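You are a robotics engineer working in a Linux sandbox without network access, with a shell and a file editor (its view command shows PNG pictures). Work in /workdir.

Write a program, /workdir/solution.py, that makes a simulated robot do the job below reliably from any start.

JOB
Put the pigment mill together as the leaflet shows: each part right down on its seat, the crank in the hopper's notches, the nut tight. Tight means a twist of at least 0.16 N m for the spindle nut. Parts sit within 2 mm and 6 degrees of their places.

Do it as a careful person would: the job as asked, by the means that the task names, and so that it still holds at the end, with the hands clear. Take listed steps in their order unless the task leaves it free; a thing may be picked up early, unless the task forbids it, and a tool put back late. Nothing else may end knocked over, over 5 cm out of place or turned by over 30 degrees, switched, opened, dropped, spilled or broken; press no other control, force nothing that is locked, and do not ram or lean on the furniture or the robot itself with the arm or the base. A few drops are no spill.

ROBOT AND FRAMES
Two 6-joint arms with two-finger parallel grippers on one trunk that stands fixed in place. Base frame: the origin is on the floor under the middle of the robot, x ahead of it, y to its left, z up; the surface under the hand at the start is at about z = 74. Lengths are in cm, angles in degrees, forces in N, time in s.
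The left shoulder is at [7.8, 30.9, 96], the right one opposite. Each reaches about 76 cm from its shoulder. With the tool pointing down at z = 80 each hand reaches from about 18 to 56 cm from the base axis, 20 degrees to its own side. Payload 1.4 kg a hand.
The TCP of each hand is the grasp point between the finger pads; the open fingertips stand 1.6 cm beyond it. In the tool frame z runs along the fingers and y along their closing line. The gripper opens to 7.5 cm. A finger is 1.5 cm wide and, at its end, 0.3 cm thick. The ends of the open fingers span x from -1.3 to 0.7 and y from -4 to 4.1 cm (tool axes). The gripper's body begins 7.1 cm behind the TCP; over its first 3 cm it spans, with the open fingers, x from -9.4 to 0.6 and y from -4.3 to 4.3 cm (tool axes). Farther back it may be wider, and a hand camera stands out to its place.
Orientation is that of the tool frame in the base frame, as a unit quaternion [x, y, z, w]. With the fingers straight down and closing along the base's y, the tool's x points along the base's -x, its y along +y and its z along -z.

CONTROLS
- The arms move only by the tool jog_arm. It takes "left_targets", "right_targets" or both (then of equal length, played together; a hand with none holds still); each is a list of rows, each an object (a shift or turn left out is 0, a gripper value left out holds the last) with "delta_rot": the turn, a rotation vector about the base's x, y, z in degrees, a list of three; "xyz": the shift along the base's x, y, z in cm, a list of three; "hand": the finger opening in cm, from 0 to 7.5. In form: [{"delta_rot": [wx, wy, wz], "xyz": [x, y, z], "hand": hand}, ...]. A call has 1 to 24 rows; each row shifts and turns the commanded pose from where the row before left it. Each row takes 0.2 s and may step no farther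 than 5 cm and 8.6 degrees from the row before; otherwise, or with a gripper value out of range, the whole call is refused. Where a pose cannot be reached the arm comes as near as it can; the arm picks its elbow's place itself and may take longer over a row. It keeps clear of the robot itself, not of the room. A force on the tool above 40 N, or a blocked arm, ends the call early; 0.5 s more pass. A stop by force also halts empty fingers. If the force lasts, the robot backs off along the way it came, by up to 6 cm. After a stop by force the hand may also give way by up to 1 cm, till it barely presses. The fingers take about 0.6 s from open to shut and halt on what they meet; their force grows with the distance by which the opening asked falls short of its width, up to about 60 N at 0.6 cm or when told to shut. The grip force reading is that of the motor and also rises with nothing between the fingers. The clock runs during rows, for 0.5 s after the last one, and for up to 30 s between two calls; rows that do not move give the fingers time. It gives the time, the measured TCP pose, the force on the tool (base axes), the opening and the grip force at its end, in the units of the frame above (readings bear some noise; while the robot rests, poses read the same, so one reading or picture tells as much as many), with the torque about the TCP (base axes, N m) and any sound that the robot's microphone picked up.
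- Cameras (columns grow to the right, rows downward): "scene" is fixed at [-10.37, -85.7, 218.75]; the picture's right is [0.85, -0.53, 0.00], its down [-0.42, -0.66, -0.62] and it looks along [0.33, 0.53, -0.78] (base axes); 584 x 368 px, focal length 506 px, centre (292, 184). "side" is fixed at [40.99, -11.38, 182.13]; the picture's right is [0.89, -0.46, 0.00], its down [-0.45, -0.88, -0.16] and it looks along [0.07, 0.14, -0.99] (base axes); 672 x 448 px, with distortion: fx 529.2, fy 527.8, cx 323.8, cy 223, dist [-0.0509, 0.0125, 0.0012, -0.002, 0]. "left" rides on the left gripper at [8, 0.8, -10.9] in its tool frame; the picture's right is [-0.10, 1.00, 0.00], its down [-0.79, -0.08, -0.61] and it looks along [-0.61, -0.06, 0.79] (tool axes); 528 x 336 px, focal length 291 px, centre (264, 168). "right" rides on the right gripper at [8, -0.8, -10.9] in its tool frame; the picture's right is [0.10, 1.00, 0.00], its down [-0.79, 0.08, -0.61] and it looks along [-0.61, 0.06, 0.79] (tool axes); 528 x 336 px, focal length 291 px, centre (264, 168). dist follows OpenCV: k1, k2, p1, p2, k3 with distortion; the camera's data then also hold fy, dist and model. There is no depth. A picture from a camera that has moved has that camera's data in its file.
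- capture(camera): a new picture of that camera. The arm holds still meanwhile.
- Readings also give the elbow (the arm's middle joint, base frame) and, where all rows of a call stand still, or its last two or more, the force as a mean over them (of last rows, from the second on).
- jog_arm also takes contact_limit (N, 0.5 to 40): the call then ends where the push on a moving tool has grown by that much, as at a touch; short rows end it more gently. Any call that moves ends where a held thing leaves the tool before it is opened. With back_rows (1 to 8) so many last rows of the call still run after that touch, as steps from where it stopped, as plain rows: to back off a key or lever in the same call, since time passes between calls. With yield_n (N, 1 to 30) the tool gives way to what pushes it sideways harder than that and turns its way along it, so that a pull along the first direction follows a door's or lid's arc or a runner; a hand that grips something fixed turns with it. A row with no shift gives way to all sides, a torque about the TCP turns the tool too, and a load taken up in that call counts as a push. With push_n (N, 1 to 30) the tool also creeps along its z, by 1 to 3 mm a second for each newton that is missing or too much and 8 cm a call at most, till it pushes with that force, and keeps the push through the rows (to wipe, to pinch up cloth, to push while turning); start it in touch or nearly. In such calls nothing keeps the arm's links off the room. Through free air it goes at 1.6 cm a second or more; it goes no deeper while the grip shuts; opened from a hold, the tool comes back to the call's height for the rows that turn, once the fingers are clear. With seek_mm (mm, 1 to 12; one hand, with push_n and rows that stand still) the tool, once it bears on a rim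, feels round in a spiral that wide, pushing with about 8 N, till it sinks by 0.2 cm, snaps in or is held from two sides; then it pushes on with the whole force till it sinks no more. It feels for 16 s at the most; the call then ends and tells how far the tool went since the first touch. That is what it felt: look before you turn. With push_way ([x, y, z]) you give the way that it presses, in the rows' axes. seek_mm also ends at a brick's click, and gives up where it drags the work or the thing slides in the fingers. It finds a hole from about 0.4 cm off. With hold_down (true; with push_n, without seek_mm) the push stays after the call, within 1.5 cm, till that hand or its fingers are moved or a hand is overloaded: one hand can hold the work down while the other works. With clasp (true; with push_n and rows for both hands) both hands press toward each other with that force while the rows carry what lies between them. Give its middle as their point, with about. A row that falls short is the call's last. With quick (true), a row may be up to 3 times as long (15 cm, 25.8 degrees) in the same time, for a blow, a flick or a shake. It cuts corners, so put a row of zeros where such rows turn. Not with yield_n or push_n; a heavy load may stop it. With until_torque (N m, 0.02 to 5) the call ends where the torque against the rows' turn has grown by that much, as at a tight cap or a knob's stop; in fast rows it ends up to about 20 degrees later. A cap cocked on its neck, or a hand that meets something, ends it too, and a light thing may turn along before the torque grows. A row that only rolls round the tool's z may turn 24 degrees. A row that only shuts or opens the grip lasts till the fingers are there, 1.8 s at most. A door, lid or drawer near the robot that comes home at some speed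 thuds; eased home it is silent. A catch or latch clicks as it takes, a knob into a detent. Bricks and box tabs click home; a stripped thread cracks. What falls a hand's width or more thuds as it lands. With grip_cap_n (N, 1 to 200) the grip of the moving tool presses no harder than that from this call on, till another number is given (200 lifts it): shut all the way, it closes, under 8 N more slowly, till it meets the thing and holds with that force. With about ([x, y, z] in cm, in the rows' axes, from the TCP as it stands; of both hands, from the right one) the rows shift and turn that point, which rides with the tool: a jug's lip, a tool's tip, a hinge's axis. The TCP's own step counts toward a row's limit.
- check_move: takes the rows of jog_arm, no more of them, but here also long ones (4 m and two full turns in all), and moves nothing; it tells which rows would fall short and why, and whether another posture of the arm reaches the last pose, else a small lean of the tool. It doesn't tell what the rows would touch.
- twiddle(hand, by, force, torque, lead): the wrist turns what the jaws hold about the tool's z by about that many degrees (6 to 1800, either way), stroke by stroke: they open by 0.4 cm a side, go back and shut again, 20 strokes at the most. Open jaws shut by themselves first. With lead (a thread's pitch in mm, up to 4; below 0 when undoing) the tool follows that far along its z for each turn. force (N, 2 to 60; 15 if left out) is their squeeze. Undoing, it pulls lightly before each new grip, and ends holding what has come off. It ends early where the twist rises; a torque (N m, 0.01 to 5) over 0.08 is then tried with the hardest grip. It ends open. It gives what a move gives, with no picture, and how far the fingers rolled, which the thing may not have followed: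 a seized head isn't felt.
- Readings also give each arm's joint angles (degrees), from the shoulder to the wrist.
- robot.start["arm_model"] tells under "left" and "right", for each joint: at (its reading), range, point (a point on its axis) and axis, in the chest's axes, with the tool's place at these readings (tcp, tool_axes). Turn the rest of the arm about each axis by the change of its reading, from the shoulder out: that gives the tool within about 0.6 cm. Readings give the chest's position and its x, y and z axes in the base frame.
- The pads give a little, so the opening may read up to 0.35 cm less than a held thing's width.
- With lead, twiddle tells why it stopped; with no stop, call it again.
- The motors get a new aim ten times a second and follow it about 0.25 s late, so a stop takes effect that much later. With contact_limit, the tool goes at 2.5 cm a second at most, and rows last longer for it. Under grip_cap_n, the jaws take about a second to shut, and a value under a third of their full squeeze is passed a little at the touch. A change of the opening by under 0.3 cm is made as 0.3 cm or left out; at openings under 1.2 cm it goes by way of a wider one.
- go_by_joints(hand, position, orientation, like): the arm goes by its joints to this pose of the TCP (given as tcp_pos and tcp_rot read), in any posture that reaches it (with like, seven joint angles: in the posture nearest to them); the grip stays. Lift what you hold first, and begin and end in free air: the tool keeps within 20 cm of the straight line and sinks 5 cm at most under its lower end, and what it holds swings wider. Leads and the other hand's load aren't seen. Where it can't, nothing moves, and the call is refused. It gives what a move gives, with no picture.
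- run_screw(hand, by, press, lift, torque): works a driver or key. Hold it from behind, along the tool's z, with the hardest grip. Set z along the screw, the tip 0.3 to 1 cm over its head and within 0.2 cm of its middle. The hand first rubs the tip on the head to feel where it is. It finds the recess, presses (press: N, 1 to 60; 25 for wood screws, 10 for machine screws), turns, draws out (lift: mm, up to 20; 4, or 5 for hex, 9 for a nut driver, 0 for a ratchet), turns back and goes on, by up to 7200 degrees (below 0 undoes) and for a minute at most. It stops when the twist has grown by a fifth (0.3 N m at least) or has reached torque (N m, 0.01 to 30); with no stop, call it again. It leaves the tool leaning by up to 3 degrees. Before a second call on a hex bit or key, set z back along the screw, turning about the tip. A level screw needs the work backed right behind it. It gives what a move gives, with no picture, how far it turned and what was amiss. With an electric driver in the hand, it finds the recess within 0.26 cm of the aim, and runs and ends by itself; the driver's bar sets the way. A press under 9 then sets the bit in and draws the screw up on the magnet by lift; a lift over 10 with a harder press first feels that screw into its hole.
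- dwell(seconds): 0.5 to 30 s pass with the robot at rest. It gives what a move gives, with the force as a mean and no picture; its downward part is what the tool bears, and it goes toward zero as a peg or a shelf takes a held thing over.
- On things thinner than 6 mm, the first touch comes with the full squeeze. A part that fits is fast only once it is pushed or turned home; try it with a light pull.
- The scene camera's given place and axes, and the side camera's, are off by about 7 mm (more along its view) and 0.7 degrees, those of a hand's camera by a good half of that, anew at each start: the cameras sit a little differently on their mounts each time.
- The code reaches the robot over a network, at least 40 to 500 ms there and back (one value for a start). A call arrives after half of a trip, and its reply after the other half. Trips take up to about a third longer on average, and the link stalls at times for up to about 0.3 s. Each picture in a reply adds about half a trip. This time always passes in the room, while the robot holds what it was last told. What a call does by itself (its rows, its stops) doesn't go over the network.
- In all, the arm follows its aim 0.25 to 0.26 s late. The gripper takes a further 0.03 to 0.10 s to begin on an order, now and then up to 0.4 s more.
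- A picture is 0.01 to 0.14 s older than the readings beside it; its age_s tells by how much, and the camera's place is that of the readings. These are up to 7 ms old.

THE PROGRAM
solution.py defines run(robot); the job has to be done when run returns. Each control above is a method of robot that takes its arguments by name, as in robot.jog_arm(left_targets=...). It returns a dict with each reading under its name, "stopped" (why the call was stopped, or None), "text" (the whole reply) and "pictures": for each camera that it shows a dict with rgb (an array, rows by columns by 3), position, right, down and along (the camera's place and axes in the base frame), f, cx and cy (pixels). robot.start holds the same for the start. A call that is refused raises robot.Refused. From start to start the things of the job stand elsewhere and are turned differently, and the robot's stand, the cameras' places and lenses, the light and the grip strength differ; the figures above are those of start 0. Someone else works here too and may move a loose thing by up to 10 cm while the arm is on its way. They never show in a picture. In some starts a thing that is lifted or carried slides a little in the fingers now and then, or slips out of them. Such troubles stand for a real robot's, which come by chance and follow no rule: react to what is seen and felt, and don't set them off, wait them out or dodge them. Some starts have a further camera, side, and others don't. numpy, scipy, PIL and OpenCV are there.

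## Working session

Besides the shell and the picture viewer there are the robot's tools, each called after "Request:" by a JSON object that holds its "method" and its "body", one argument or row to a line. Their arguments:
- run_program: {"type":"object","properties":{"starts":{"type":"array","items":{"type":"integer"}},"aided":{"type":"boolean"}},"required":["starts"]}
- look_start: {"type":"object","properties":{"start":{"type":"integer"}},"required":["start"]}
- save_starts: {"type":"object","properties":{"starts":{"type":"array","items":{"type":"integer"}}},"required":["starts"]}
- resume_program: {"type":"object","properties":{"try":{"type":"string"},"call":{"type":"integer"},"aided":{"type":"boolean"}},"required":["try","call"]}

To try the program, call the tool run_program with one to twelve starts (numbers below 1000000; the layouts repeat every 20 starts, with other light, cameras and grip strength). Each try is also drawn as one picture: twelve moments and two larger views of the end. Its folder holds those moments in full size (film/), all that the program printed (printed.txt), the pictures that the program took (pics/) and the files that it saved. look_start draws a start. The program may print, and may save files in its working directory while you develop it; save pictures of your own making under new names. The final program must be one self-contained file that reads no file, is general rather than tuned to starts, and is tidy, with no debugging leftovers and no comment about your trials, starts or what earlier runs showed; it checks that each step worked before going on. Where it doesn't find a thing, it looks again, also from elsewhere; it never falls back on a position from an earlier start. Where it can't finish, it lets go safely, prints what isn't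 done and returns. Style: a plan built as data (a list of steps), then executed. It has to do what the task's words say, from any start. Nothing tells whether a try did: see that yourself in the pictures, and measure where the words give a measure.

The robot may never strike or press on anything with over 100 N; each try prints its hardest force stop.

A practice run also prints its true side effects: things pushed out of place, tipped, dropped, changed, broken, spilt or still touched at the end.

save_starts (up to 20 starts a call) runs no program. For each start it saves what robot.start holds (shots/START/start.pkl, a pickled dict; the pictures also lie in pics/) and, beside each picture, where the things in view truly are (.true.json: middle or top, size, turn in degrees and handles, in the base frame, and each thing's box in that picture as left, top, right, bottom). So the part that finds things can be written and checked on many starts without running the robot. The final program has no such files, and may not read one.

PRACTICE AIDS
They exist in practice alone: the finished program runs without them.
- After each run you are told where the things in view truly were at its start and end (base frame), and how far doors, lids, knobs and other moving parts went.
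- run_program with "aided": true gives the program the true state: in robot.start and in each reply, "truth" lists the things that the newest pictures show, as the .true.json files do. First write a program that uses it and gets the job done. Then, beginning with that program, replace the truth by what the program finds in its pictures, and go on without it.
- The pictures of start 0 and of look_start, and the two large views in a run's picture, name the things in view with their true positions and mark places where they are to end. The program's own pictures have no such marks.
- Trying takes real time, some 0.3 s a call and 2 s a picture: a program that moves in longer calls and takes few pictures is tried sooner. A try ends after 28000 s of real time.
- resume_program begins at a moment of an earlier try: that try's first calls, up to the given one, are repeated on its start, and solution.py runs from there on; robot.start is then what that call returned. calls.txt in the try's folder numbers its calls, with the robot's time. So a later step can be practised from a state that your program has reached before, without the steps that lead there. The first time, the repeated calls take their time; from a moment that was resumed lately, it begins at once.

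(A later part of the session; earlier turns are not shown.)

View /workdir/m_side.png

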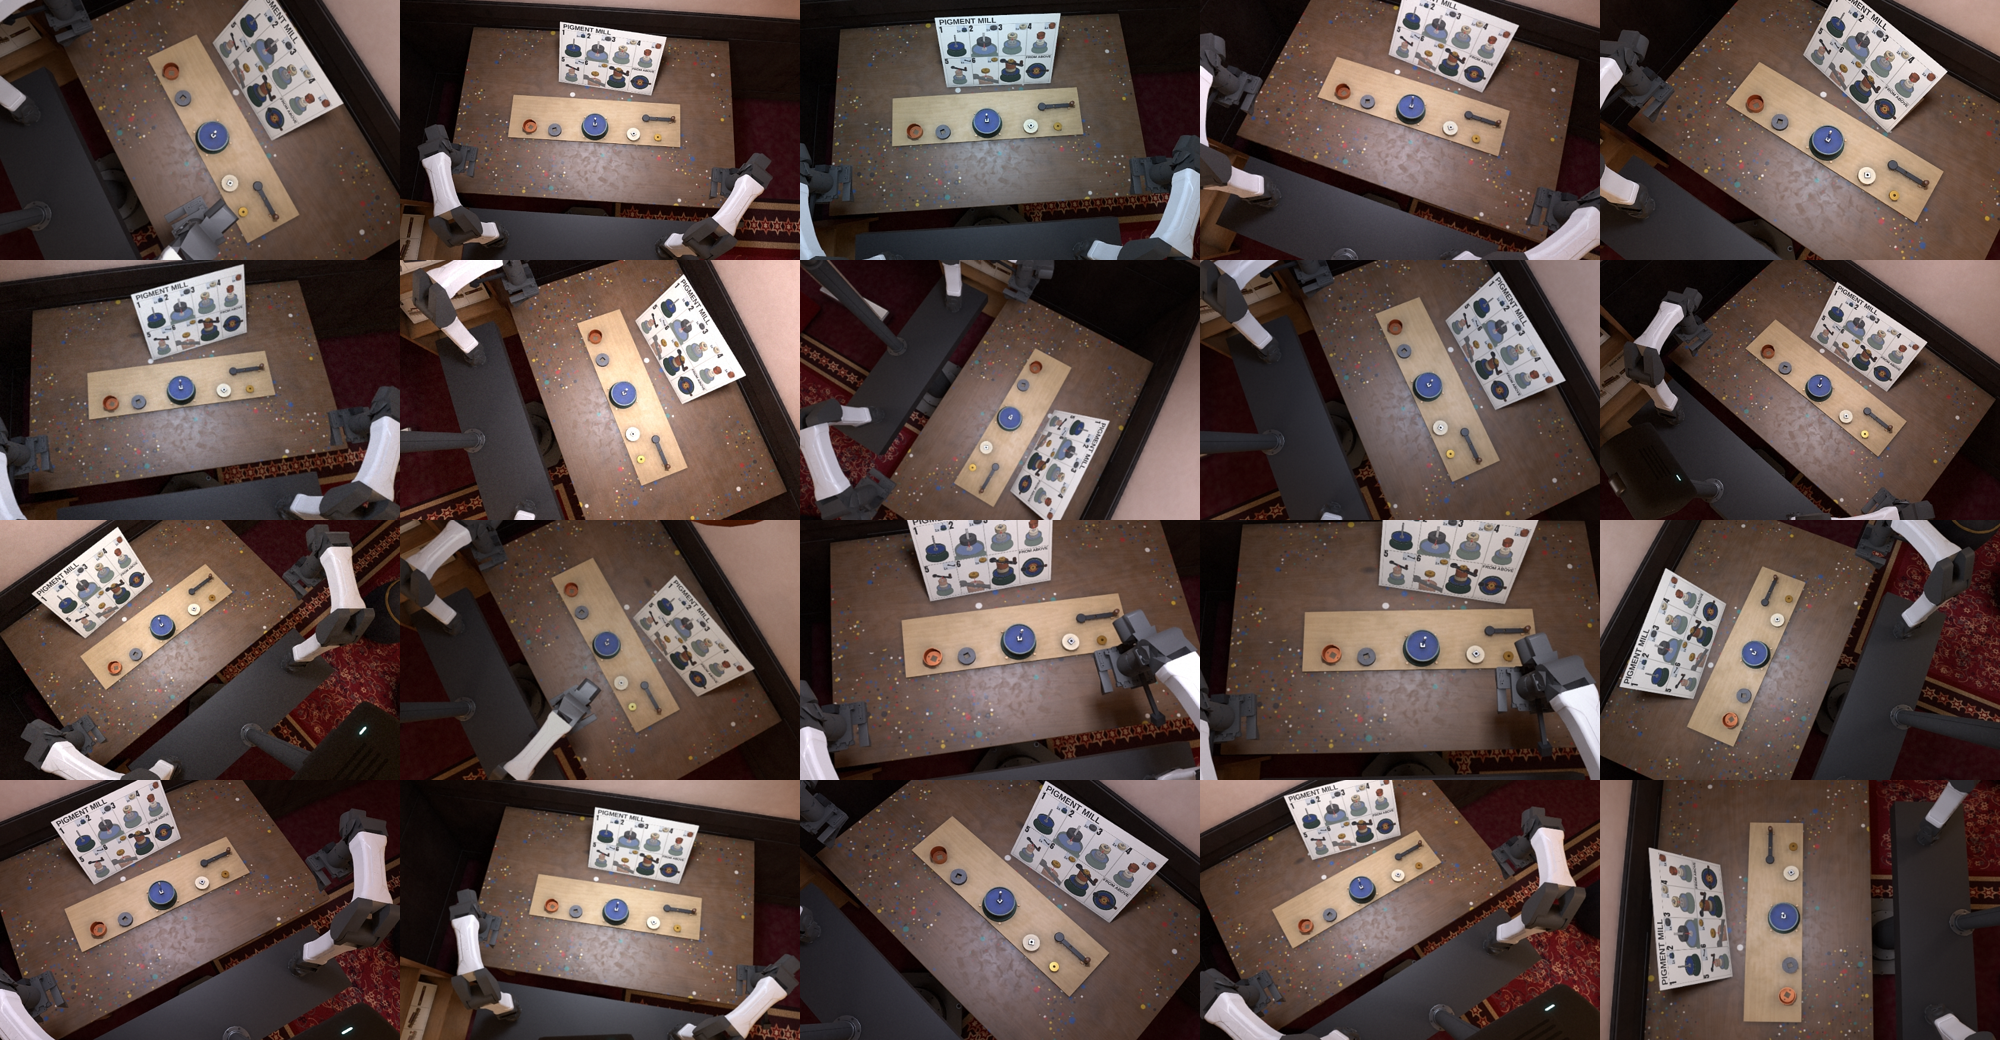

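View /workdir/m_scene.png

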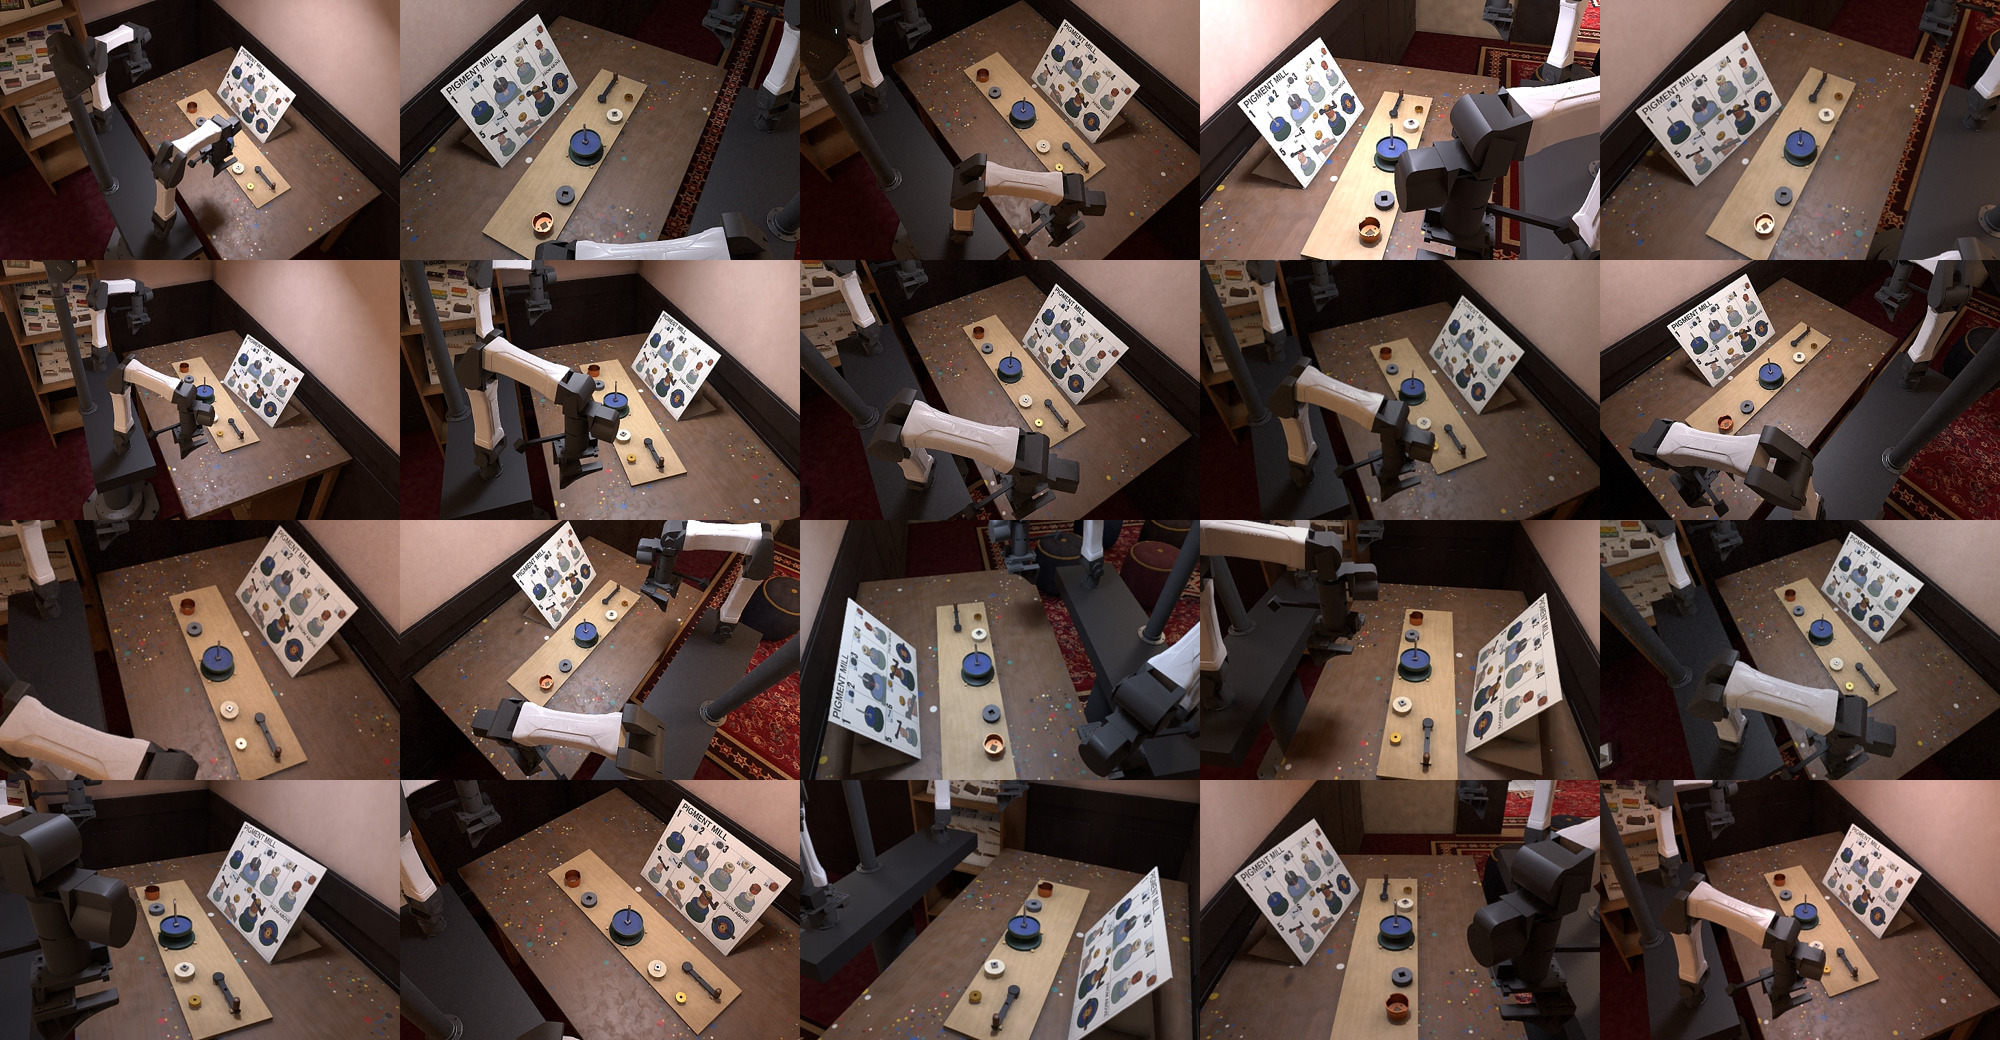

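```bash
cd /workdir; python3 -c "
import pickle, numpy as np
from PIL import Image
d=pickle.load(open('shots/3/start.pkl','rb'))
im=Image.fromarray(d['pictures']['scene']['rgb'])
im.crop((20,40,400,368)).resize((1520,1312),Image.LANCZOS).save('z.png')
d=pickle.load(open('shots/4/start.pkl','rb'))
im=Image.fromarray(d['pictures']['scene']['rgb'])
im.crop((0,30,380,358)).resize((1520,1312),Image.LANCZOS).save('z2.png')
"
```

```text
(no output)
```

View /workdir/z2.png

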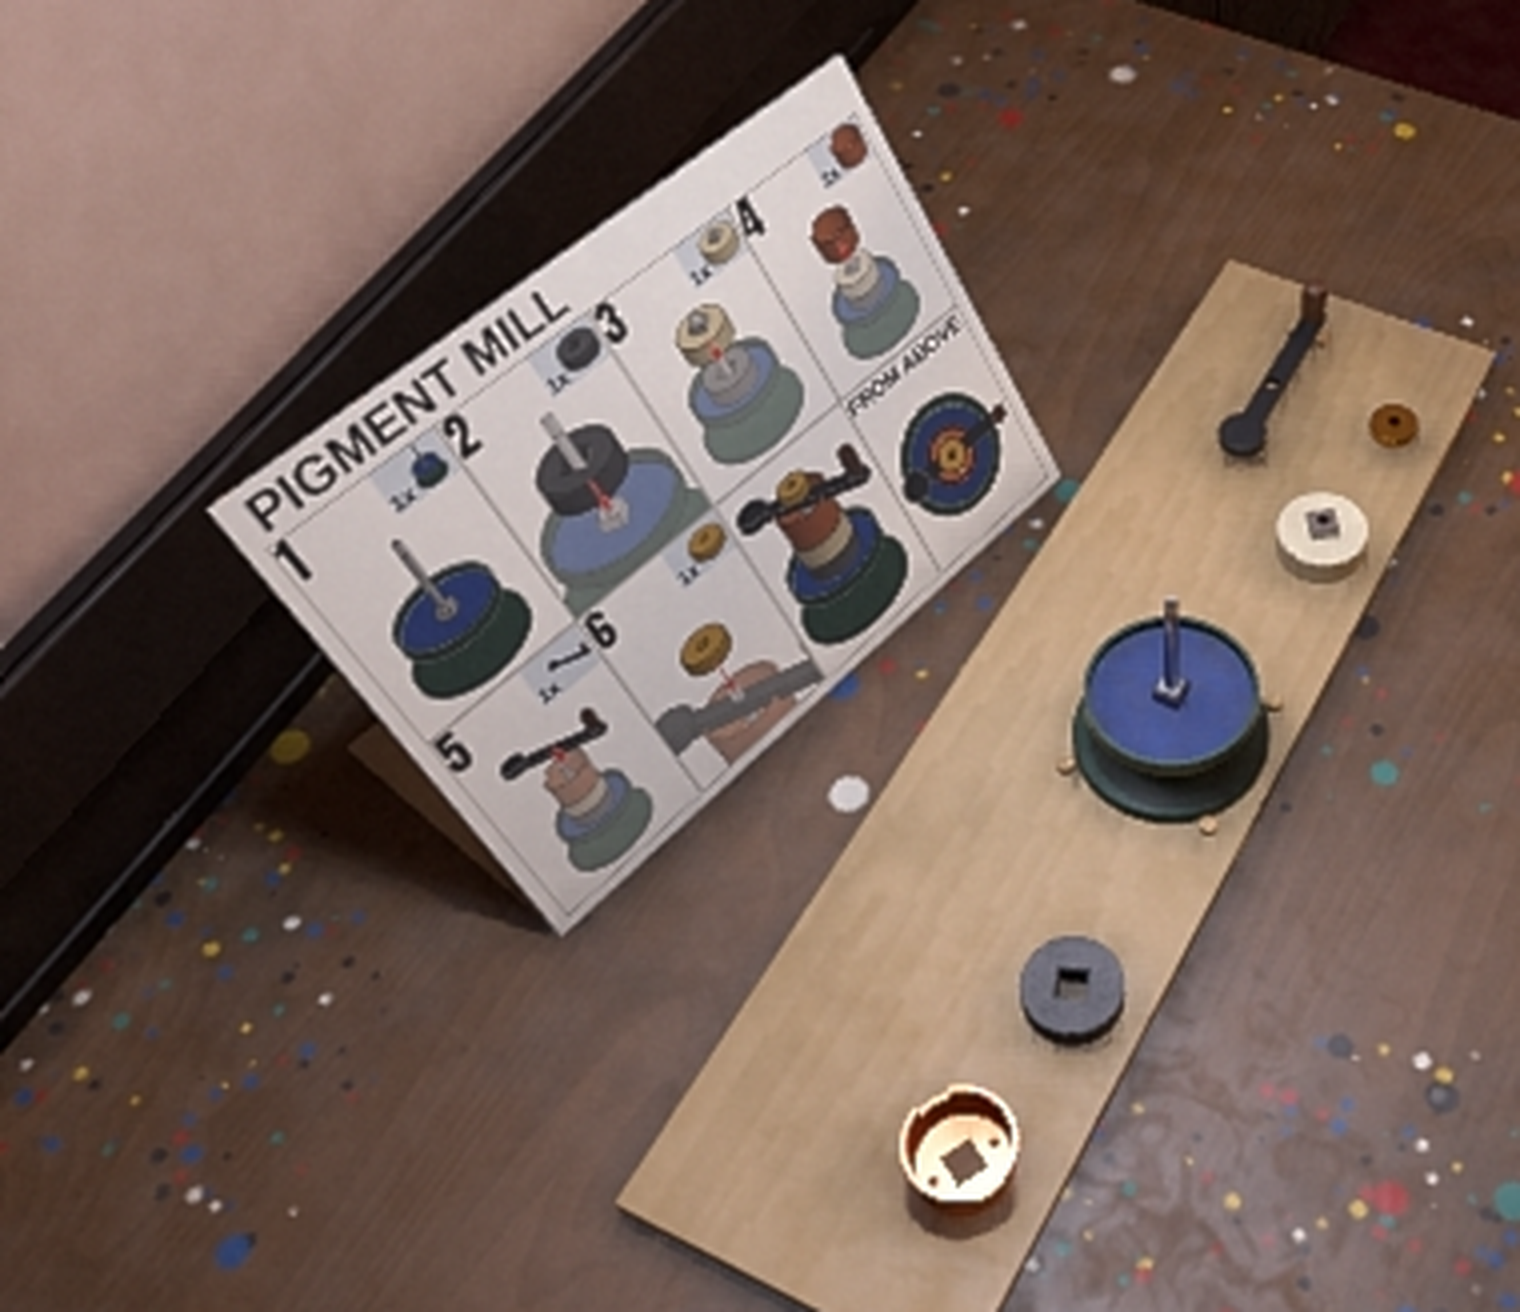

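Request:
{"method": "look_start", "body": {
  "start": 7
}}

```text
time_s: 0.0
left_tcp_pos: [27.66, 43.54, 98.22]
left_tcp_rot: [-0.004, 1.0, 0.002, -0.004]
left_wrist_force: [-0.6, 1.2, 0.2]
left_wrist_torque: [0.02, 0.04, 0.0]
left_grip_width: 7.5
left_finger_force: 0.0
left_joint angles: [-27.3, 4.9, 0.0, 99.0, 76.4, 90.4, -26.7]
left_elbow: [9.8, 31.99, 122.31]
right_tcp_pos: [24.05, -48.54, 98.55]
right_tcp_rot: [0.006, 1.0, 0.001, -0.002]
right_wrist_force: [-0.3, 0.7, -0.4]
right_wrist_torque: [0.0, 0.03, 0.02]
right_grip_width: 7.5
right_finger_force: 0.0
right_joint angles: [-39.5, 4.5, 0.0, 98.7, 77.1, 90.1, -38.8]
right_elbow: [9.11, -32.58, 122.29]
chest position: [-0.0, -0.0, 95.98]
chest axes: [[1.0, 0.0, 0.0], [0.0, 1.0, 0.0], [0.0, 0.0, 1.0]]
pictures: runs/002_start7/pics/000_scene.png, runs/002_start7/pics/000_right.png, runs/002_start7/pics/000_left.png, runs/002_start7/pics/000_side.png
```

```bash
mkdir -p /workdir/dev; cd /workdir/dev; cat > kin.py <<'EOF'
import numpy as np, pickle
from scipy.spatial.transform import Rotation as Rot
def rv(v): return Rot.from_rotvec(np.radians(v)).as_matrix()
class Arm:
    def __init__(s,m,chest=(0,0,96.)):
        s.at=np.array(m['at']); s.rng=np.array(m['range']); s.pt=np.array(m['point'])+chest; s.ax=np.array(m['axis'])
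        s.tcp=np.array(m['tcp'])+chest; s.R=np.array(m['tool_axes']).T
        u,_,v=np.linalg.svd(s.R); s.R=u@v
        s.idx=[i for i in range(7) if np.linalg.norm(s.ax[i])>.5]
    def fk(s,q,jac=False):
        R=np.eye(3); t=np.zeros(3); P=[];A=[]
        for i in s.idx:
            a=s.ax[i]/np.linalg.norm(s.ax[i])
            P.append(R@s.pt[i]+t); A.append(R@a)
            Ri=rv(a*(q[i]-s.at[i])); t=R@(s.pt[i]-Ri@s.pt[i])+t; R=R@Ri
        p=R@s.tcp+t
        if jac:
            J=np.array([np.r_[np.cross(a,p-pp),a] for a,pp in zip(A,P)]).T
            return p,R@s.R,J,P
        return p,R@s.R
    def ik(s,p,R,q0=None):
        q=(s.at if q0 is None else q0).copy()
        for it in range(60):
            pp,RR,J,_=s.fk(q,True)
            e=np.r_[p-pp,20*Rot.from_matrix(R@RR.T).as_rotvec()]
            if np.linalg.norm(e)<1e-2: break
            J=J.copy(); J[3:]*=20
            d=np.degrees(np.linalg.solve(J.T@J+1.0*np.eye(6),J.T@e))
            d*=min(1,20/np.abs(d).max())
            q[s.idx]+=d; q=np.clip(q,s.rng[:,0],s.rng[:,1])
        return q,np.linalg.norm(e)
def toolR(head,lean):
    # head: direction in which fingers lean (deg about z), camera on the opposite side
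    return rv([0,0,head])@rv([0,-lean,0])@np.diag([-1.,1,-1])
if __name__=='__main__':
    d=pickle.load(open('../shots/0/start.pkl','rb'))
    for h in ['right','left']:
        A=Arm(d['arm_model'][h])
        print(h,A.fk(A.at)[0], np.round(A.fk(A.at)[1],3))
        for z in (82,92):
            print('z',z,' elbow angle by heading (cols) and lean (rows)')
            heads=list(range(-150,181,15))
            print('    ',' '.join(f'{x:4d}' for x in heads))
            for lean in (-45,-30,-15,0,10,20,25,30,40,50,60,75,90):
                row=[]
                for hd in heads:
                    q,e=A.ik(np.array([54.4,-2,z]),toolR(hd,lean))
                    row.append(f'{q[3]:4.0f}' if e<.05 else '   .')
                print(f'{lean:4d}',' '.join(row))
EOF
python3 kin.py
```

```text
right [ 32.52 -22.41  98.59] [[-1.    -0.01   0.003]
 [-0.009  1.     0.008]
 [-0.003  0.007 -1.   ]]
z 82  elbow angle by heading (cols) and lean (rows)
     -150 -135 -120 -105  -90  -75  -60  -45  -30  -15    0   15   30   45   60   75   90  105  120  135  150  165  180
 -45    .    .    .    .   66    .    .    .    .    .    .    .    .    .    .    .    .    .    .    .   66    .    .
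 -30    .    .    .    .   57    .    .    .    .    .    .    .    .    .    .    .    .    .    .    .   57    .    .
 -15    .    .    .    .   42    .    .    .    .    .    .    .    .    .    .    .    .    .    .    .   41    .    .
   0    .    .    .    .    .    .    .    .    .    .    .    .    .    .    .    .    .    .    .    .    .    .    .
  10    .    .    .    .    .    .    .    .    .    .    .    .    .    .    .    .    .    .    .    .    .    .    .
  20    .    .    .    .    .    .    .    .    .    .   25   32   34   32   25    .    .    .    .    .    .    .    .
  25    .    .    .    .    .    .    .    .    .   37   46   51   52   51   46   37    .    .    .    .    .    .    .
  30    .    .    .    .    .    .    .    .   32   50   59   63   65   63   59   50   33    .    .    .    .    .    .
  40    .    .    .    .    .    .    .    .   50   66   76   81   83   81   76   67   50    .    .    .    .    .    .
  50    .    .    .    .    .    .    .    .   61   79   89   95   97   95   89   79   61    .    .    .    .    .    .
  60    .    .    .    .    .    .    .    .   69   89   99  105  107  105   99   89   69    .    .    .    .    .    .
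  75    .    .    .    .    .    .    .    .   81   99  109  115  117  115  109   99   81    .    .    .    .    .    .
  90    .    .    .    .    .    .    .    .   87  100  110  117  119  117  111  101   87    .    .    .    .    .    .
z 92  elbow angle by heading (cols) and lean (rows)
     -150 -135 -120 -105  -90  -75  -60  -45  -30  -15    0   15   30   45   60   75   90  105  120  135  150  165  180
 -45    .    .    .    .   58    .    .    .    .    .    .    .    .    .    .    .    .    .    .    .   58    .    .
 -30    .    .    .    .   42    .    .    .    .    .    .    .    .    .    .    .    .    .    .    .   42    .    .
 -15    .    .    .    .    .    .    .    .    .    .    .    .    .    .    .    .    .    .    .    .    .    .    .
   0    .    .    .    .    .    .    .    .    .    .    .    .    .    .    .    .    .    .    .    .    .    .    .
  10    .    .    .    .    .    .    .    .    .    .    .    .    .    .    .    .    .    .    .    .    .    .    .
  20    .    .    .    .    .    .    .    .    .    .    .    .    .    .    .    .    .    .    .    .    .    .    .
  25    .    .    .    .    .    .    .    .    .    .    .    .   16    .    .    .    .    .    .    .    .    .    .
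  30    .    .    .    .    .    .    .    .    .    .   36   44   47   44   36    .    .    .    .    .    .    .    .
  40    .    .    .    .    .    .    .    .    .   50   63   69   71   69   63   51    .    .    .    .    .    .    .
  50    .    .    .    .    .    .    .    .   44   68   80   86   88   86   80   68   45    .    .    .    .    .    .
  60    .    .    .    .    .    .    .    .   58   81   93   99  101   99   93   81   59    .    .    .    .    .    .
  75    .    .    .    .    .    .    .    .   76   96  107  114  116  114  107   96   76    .    .    .    .    .    .
  90    .    .    .    .    .    .    .    .   91  104  114  121  123  121  115  104   91    .    .    .    .    .    .
left [27.76 43.71 98.46] [[-1.    -0.01  -0.011]
 [-0.01   1.     0.002]
 [ 0.011  0.002 -1.   ]]
z 82  elbow angle by heading (cols) and lean (rows)
     -150 -135 -120 -105  -90  -75  -60  -45  -30  -15    0   15   30   45   60   75   90  105  120  135  150  165  180
 -45   46    .    .    .    .    .    .    .    .    .    .    .    .    .    .    .   62    .    .    .    .    .    .
 -30   33    .    .    .    .    .    .    .    .    .    .    .    .    .    .    .   50    .    .    .    .    .    .
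 -15    .    .    .    .    .    .    .    .    .    .    .    .    .    .    .    .   19    .    .    .    .    .    .
   0    .    .    .    .    .    .    .    .    .    .    .    .    .    .    .    .    .    .    .    .    .    .    .
  10    .    .    .    .    .    .    .    .    .    .    .    .    .    .    .    .    .    .    .    .    .    .    .
  20    .    .    .    .    .    .    .    .    .    .    .    .    .    .    .    .    .    .    .    .    .    .    .
  25    .    .    .    .    .    .   24   33   34   30    .    .    .    .    .    .    .    .    .    .    .    .    .
  30    .    .    .    .    .   34   46   52   53   50   42   20    .    .    .    .    .    .    .    .    .    .    .
  40    .    .    .    .   39   58   68   73   74   72   65   51    .    .    .    .    .    .    .    .    .    .    .
  50    .    .    .    .   55   73   83   88   90   87   79   66   39    .    .    .    .    .    .    .    .    .    .
  60    .    .    .    .   66   84   94  100  101   98   90   77   51    .    .    .    .    .    .    .    .    .    .
  75    .    .    .   23   79   95  105  110  111  108  101   89   65    .    .    .    .    .    .    .    .    .    .
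  90    .    .    .    .   83   97  106  112  113  110  102   91   75    .    .    .    .    .    .    .    .    .    .
z 92  elbow angle by heading (cols) and lean (rows)
     -150 -135 -120 -105  -90  -75  -60  -45  -30  -15    0   15   30   45   60   75   90  105  120  135  150  165  180
 -45   32    .    .    .    .    .    .    .    .    .    .    .    .    .    .    .   54    .    .    .    .    .    .
 -30    .    .    .    .    .    .    .    .    .    .    .    .    .    .    .    .   30    .    .    .    .    .    .
 -15    .    .    .    .    .    .    .    .    .    .    .    .    .    .    .    .    .    .    .    .    .    .    .
   0    .    .    .    .    .    .    .    .    .    .    .    .    .    .    .    .    .    .    .    .    .    .    .
  10    .    .    .    .    .    .    .    .    .    .    .    .    .    .    .    .    .    .    .    .    .    .    .
  20    .    .    .    .    .    .    .    .    .    .    .    .    .    .    .    .    .    .    .    .    .    .    .
  25    .    .    .    .    .    .    .    .    .    .    .    .    .    .    .    .    .    .    .    .    .    .    .
  30    .    .    .    .    .    .    .   16   23    .    .    .    .    .    .    .    .    .    .    .    .    .    .
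  40    .    .    .    .    .   39   54   60   61   58   48   21    .    .    .    .    .    .    .    .    .    .    .
  50    .    .    .    .   35   61   74   79   81   77   69   52    .    .    .    .    .    .    .    .    .    .    .
  60    .    .    .    .   54   76   88   94   95   92   83   68   33    .    .    .    .    .    .    .    .    .    .
  75    .    .    .    .   75   93  103  108  110  106   99   86   59    .    .    .    .    .    .    .    .    .    .
  90    .    .    .    .   87  101  110  116  117  114  106   95   80    .    .    .    .    .    .    .    .    .    .
```

```bash
cd /workdir/dev; cat > lib0.py <<'EOF'
import numpy as np, pickle, math
from scipy.spatial.transform import Rotation as Rot
def rv(v): return Rot.from_rotvec(np.radians(v)).as_matrix()
def rvec(R): return np.degrees(Rot.from_matrix(R).as_rotvec())
def toolR(head,lean): return rv([0,0,head])@rv([0,-lean,0])@np.diag([-1.,1,-1])
class Hand:
    def __init__(s,robot,name):
        s.robot=robot; s.name=name; s.last=robot.start; s.log=[]
    @property
    def p(s): return np.array(s.last[s.name+'_tcp_pos'],float)
    @property
    def R(s): return Rot.from_quat(s.last[s.name+'_tcp_rot']).as_matrix()
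    def jog(s,rows,**kw):
        s.last=s.robot.jog_arm(**{s.name+'_targets':rows},**kw)
        if s.last['stopped']: print('STOPPED',s.last['stopped'])
        return s.last
    def shift(s,d,w=(0,0,0),step=2.5,rstep=6,hand=None,**kw):
        d=np.array(d,float); w=np.array(w,float)
        n=max(1,int(math.ceil(max(np.linalg.norm(d)/step,np.linalg.norm(w)/rstep))))
        row={'xyz':list(map(float,d/n)),'delta_rot':list(map(float,w/n))}
        if hand is not None: row['hand']=hand
        while n>0:
            k=min(n,24); s.jog([row]*k,**kw); n-=k
            if s.last['stopped']: break
        return s.last
    def goto(s,p,R,fix=0,**kw):
        for i in range(1+fix):
            s.shift(np.array(p)-s.p,rvec(R@s.R.T),**kw)
        print(s.name,'goto',np.round(p,2),'err',np.round(s.p-p,2),np.round(rvec(s.R@R.T),2),'F',s.last[s.name+'_wrist_force'],'t',s.last['time_s'])
    def look(s,tag='',cam=None):
        r=s.robot.capture(camera=cam or s.name); s.last=r
        s.log.append((tag,cam or s.name,{k:v for k,v in r.items()}))
        return r
def cam_pose_tool(target,head,lean,dist,name):
    R=toolR(head,lean); sg=1 if name=='left' else -1
    c=np.array([8,.8*sg,-10.9]); a=np.array([-.61,-.06*sg,.79])
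    return np.array(target)-R@(c+a*dist),R
EOF
cat > e1.py <<'EOF'
def run(robot):
    r=Hand(robot,'right'); l=Hand(robot,'left')
    r.shift([0,0,1]); print(r.last['text']); print(list(r.last.keys()), list(r.last['pictures']))
    r.goto([45,-22,99],toolR(10,10),fix=1)
    print(r.look('over')['text'])
    # leaflet
    for tag,p,hd,ln in [('leaf1',[60,-14,99],10,30),('leaf2',[60,0,99],25,35)]:
        r.goto(p,toolR(hd,ln)); r.look(tag)
    r.goto([50,-20,99],toolR(20,35))
    for tag,p,hd,ln in [('mill1',[48,-6,93],30,20),('mill2',[46,-7,86],30,45),('mill3',[44,-8,82],30,60)]:
        r.goto(p,toolR(hd,ln),fix=1); r.look(tag)
    r.goto([44,-15,92],toolR(20,30))
    for tag,p,hd,ln in [('runner',[50,-19,83],10,10),('nut',[50,-29,82],0,10),('crank',[57,-29,84],0,30)]:
        r.goto(p,toolR(hd,ln),fix=1); r.look(tag)
    r.goto([40,-30,95],toolR(0,10))
    l.goto([45,25,97],toolR(0,10)); l.look('over')
    for tag,p,hd,ln in [('hopper',[50,25.5,83],0,10),('bed',[50,15.5,83],-15,15)]:
        l.goto(p,toolR(hd,ln),fix=1); l.look(tag)
    l.goto([40,30,95],toolR(0,10))
    pickle.dump(r.log+l.log,open('log.pkl','wb'))
EOF
cat lib0.py e1.py > ../solution.py
```

```text
(no output)
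```

Request:
{"method": "run_program", "body": {
  "starts": [0],
  "aided": true
}}

```text
start 0: the program crashed; ended at 3 s after 4 calls; force stops 0; side effects: none; picture: runs/003_start0/film.png
truly, at the start (base frame, cm): bedstone middle [52.0, 15.0, 76.3], turned -70.0 degrees; runner stone middle [52.0, -18.5, 76.8], turned -55.0 degrees; copper hopper middle [52.8, 25.5, 77.0], turned -30.0 degrees; crank middle [59.8, -29.0, 78.1], turned -90.0 degrees; spindle nut middle [51.4, -29.0, 76.0], turned -90.0 degrees; mill base middle [54.4, -2.0, 82.3], turned -90.0 degrees; kit board middle [57.8, -2.0, 75.0], turned -90.0 degrees
truly, at the end (base frame, cm): bedstone middle [52.0, 15.0, 76.3], turned -70.0 degrees; runner stone middle [52.0, -18.5, 76.8], turned -55.0 degrees; copper hopper middle [52.8, 25.5, 77.0], turned -30.0 degrees; crank middle [59.8, -29.0, 78.1], turned -90.0 degrees; spindle nut middle [51.4, -29.0, 76.0], turned -90.0 degrees; mill base middle [54.4, -2.0, 82.3], turned -90.0 degrees; kit board middle [57.8, -2.0, 75.0], turned -90.0 degrees
time_s: 0.8
left_tcp_pos: [27.74, 43.73, 98.49]
left_tcp_rot: [-0.005, 1.0, 0.001, -0.006]
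left_wrist_force: [-0.3, -0.8, -0.1]
left_wrist_torque: [0.02, -0.02, -0.02]
left_grip_width: 7.5
left_finger_force: 0.1
left_joint angles: [-27.5, 5.6, 0.0, 97.8, 77.2, 90.4, -27.0]
left_elbow: [10.01, 32.11, 122.3]
right_tcp_pos: [32.77, -22.39, 99.59]
right_tcp_rot: [-0.004, 1.0, 0.005, 0.006]
right_wrist_force: [-3.5, -0.2, -2.1]
right_wrist_torque: [0.02, -0.01, 0.01]
right_grip_width: 7.5
right_finger_force: 0.1
right_joint angles: [13.6, 10.0, 0.0, 90.0, 79.2, 89.6, 13.1]
right_elbow: [12.37, -28.49, 122.01]
right joints allow a turn about the tool's z of: [110.0, -140.0]
chest position: [-0.0, -0.0, 96.0]
chest axes: [[1.0, 0.0, 0.0], [0.0, 1.0, 0.0], [0.0, 0.0, 1.0]]
['stopped', 'text', 'time_s', 'left_tcp_pos', 'left_tcp_rot', 'left_wrist_force', 'left_wrist_torque', 'left_grip_width', 'left_finger_force', 'left_joint angles', 'left_elbow', 'right_tcp_pos', 'right_tcp_rot', 'right_wrist_force', 'right_wrist_torque', 'right_grip_width', 'right_finger_force', 'right_joint angles', 'right_elbow', "right joints allow a turn about the tool's z of", 'chest position', 'chest axes', 'truth', 'pictures'] []
right goto [ 45 -22  99] err [-0.04  0.03  0.02] [0.14 0.1  0.15] F [0.3, 0.6, 0.9] t 3.2
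taken
Traceback (most recent call last):
  File "solution.py", line 45, in run
    r.goto(p,toolR(hd,ln)); r.look(tag)
    ~~~~~~^^^^^^^^^^^^^^^^
  File "solution.py", line 28, in goto
    s.shift(np.array(p)-s.p,rvec(R@s.R.T),**kw)
                        ^^^
  File "solution.py", line 10, in p
    def p(s): return np.array(s.last[s.name+'_tcp_pos'],float)
                              ~~~~~~^^^^^^^^^^^^^^^^^^^
KeyError: 'right_tcp_pos'
```

```bash
cd /workdir/dev; python3 - <<'EOF'
s=open('lib0.py').read()
s=s.replace("r=s.robot.capture(camera=cam or s.name); s.last=r\n        s.log.append((tag,cam or s.name,{k:v for k,v in r.items()}))","r=s.robot.capture(camera=cam or s.name)\n        s.log.append((tag,cam or s.name,{**s.last,**r}))")
open('lib0.py','w').write(s)
EOF
sed -i "s/    r.shift(\[0,0,1\]); print.*//; s/print(r.look('over')\['text'\])/print(list(r.look('over')))/" e1.py; cat lib0.py e1.py > ../solution.py
```

```text
(no output)
```

Request:
{"method": "run_program", "body": {
  "starts": [0],
  "aided": true
}}

```text
start 0: the program ran to its end; ended at 36 s after 37 calls; force stops 0; side effects: none; picture: runs/004_start0/film.png
truly, at the start (base frame, cm): bedstone middle [52.0, 15.0, 76.3], turned -70.0 degrees; runner stone middle [52.0, -18.5, 76.8], turned -55.0 degrees; copper hopper middle [52.8, 25.5, 77.0], turned -30.0 degrees; crank middle [59.8, -29.0, 78.1], turned -90.0 degrees; spindle nut middle [51.4, -29.0, 76.0], turned -90.0 degrees; mill base middle [54.4, -2.0, 82.3], turned -90.0 degrees; kit board middle [57.8, -2.0, 75.0], turned -90.0 degrees
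truly, at the end (base frame, cm): bedstone middle [52.0, 15.0, 76.3], turned -70.0 degrees; runner stone middle [52.0, -18.5, 76.8], turned -55.0 degrees; copper hopper middle [52.8, 25.5, 77.0], turned -30.0 degrees; crank middle [59.8, -29.0, 78.1], turned -90.0 degrees; spindle nut middle [51.4, -29.0, 76.0], turned -90.0 degrees; mill base middle [54.4, -2.0, 82.3], turned -90.0 degrees; kit board middle [57.8, -2.0, 75.0], turned -90.0 degrees
right goto [ 45 -22  99] err [-0.06  0.05  0.07] [ 0.25 -0.    0.28] F [-2.9, 0.4, -0.3] t 2.4
['stopped', 'text', 'taken', 'truth', 'pictures']
right goto [ 60 -14  99] err [-2.97 -1.49 -0.14] [-1.24  3.41  1.04] F [-3.4, -0.8, 0.3] t 4.3
right goto [60  0 99] err [ -2.88 -14.54  -0.09] [ -2.95   7.3  -13.21] F [-2.0, -1.4, 0.4] t 5.2
right goto [ 50 -20  99] err [-0.57 -0.53 -0.96] [-0.84  2.51 -1.89] F [3.3, 1.1, 1.3] t 6.7
right goto [48 -6 93] err [ 0.03  0.04 -0.09] [-0.35  0.22  0.32] F [-6.9, -2.8, -2.2] t 9.4
right goto [46 -7 86] err [0.91 0.28 0.64] [ 1.56 -2.42 -0.64] F [0.2, 0.8, -0.1] t 12.1
right goto [44 -8 82] err [0.51 0.14 0.5 ] [ 1.36 -1.79 -0.2 ] F [-0.5, 1.2, 2.6] t 14.2
right goto [ 44 -15  92] err [1.08 0.69 0.29] [ 1.36 -3.71  1.43] F [-3.7, -1.4, -2.2] t 16.1
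right goto [ 50 -19  83] err [-0.71 -0.27  0.  ] [-0.34  2.03 -0.22] F [1.5, 0.3, 0.0] t 18.5
right goto [ 50 -29  82] err [ 0.41 -0.14  0.05] [-0.33 -0.67 -0.14] F [5.3, 0.7, -1.3] t 20.9
right goto [ 57 -29  84] err [0.34 0.   0.43] [ 0.11 -0.85  0.03] F [-4.8, -0.1, 0.0] t 23.2
right goto [ 40 -30  95] err [ 0.91 -0.09  0.07] [-0.13 -2.05  0.22] F [3.7, 1.9, 0.1] t 25.7
left goto [45 25 97] err [-0.09 -0.19 -0.02] [-0.4   0.13 -0.73] F [-3.8, 1.2, -1.6] t 28.5
left goto [50.  25.5 83. ] err [ 0.16  0.13 -0.1 ] [ 0.22 -0.44  0.13] F [-3.9, 0.2, 0.6] t 31.2
left goto [50.  15.5 83. ] err [ 0.12 -0.09 -0.13] [-0.08 -0.19 -0.43] F [0.5, 0.4, -0.4] t 33.6
left goto [40 30 95] err [ 0.64 -0.13 -0.14] [ 0.2  -0.67  0.36] F [4.4, -0.1, 1.5] t 36.1
```

```bash
cd /workdir; ls runs/004_start0 runs/004_start0/pics; cat runs/004_start0/calls.txt | head -8 | cut -c1-300; cat > dev/mont.py <<'EOF'
import sys,pickle,numpy as np
from PIL import Image,ImageDraw
def mont(ims,out,cols=3,scale=1.25,tags=None):
    ims=[Image.fromarray(np.ascontiguousarray(i)) if isinstance(i,np.ndarray) else i for i in ims]
    w=int(max(i.width for i in ims)*scale); h=int(max(i.height for i in ims)*scale)
    W=Image.new('RGB',(w*min(cols,len(ims)),h*((len(ims)+cols-1)//cols)))
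    for k,i in enumerate(ims):
        i=i.resize((int(i.width*scale),int(i.height*scale)),Image.BICUBIC)
        if tags: ImageDraw.Draw(i).text((3,3),str(tags[k]),fill=(255,255,0))
        W.paste(i,((k%cols)*w,(k//cols)*h))
    W.save(out)
if __name__=='__main__':
    L=pickle.load(open(sys.argv[1],'rb'))
    cols=int(sys.argv[2]) if len(sys.argv)>2 else 3
    sc=float(sys.argv[3]) if len(sys.argv)>3 else 1.25
    if len(sys.argv)>4: L=[L[int(i)] for i in sys.argv[4].split(',')]
    mont([r['pictures'][c]['rgb'] for t,c,r in L],'/workdir/z.png',cols,sc,[t for t,c,r in L])
EOF
python3 dev/mont.py runs/004_start0/log.pkl 3 1.2
```

```text
runs/004_start0:
calls.txt
film
film.png
log.pkl
pics
printed.txt
solution.py

runs/004_start0/pics:
000_left.json
000_left.png
000_right.json
000_right.png
000_scene.json
000_scene.png
000_side.json
000_side.png
003_right.json
003_right.png
005_right.json
005_right.png
008_right.json
008_right.png
012_right.json
012_right.png
016_right.json
016_right.png
019_right.json
019_right.png
024_right.json
024_right.png
027_right.json
027_right.png
031_right.json
031_right.png
035_left.json
035_left.png
038_left.json
038_left.png
042_left.json
042_left.png
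1 1.6 s jog_arm
2 2.4 s jog_arm
3 2.4 s capture
4 4.3 s jog_arm
5 4.3 s capture
6 5.2 s jog_arm
7 5.2 s capture
8 6.7 s jog_arm
```

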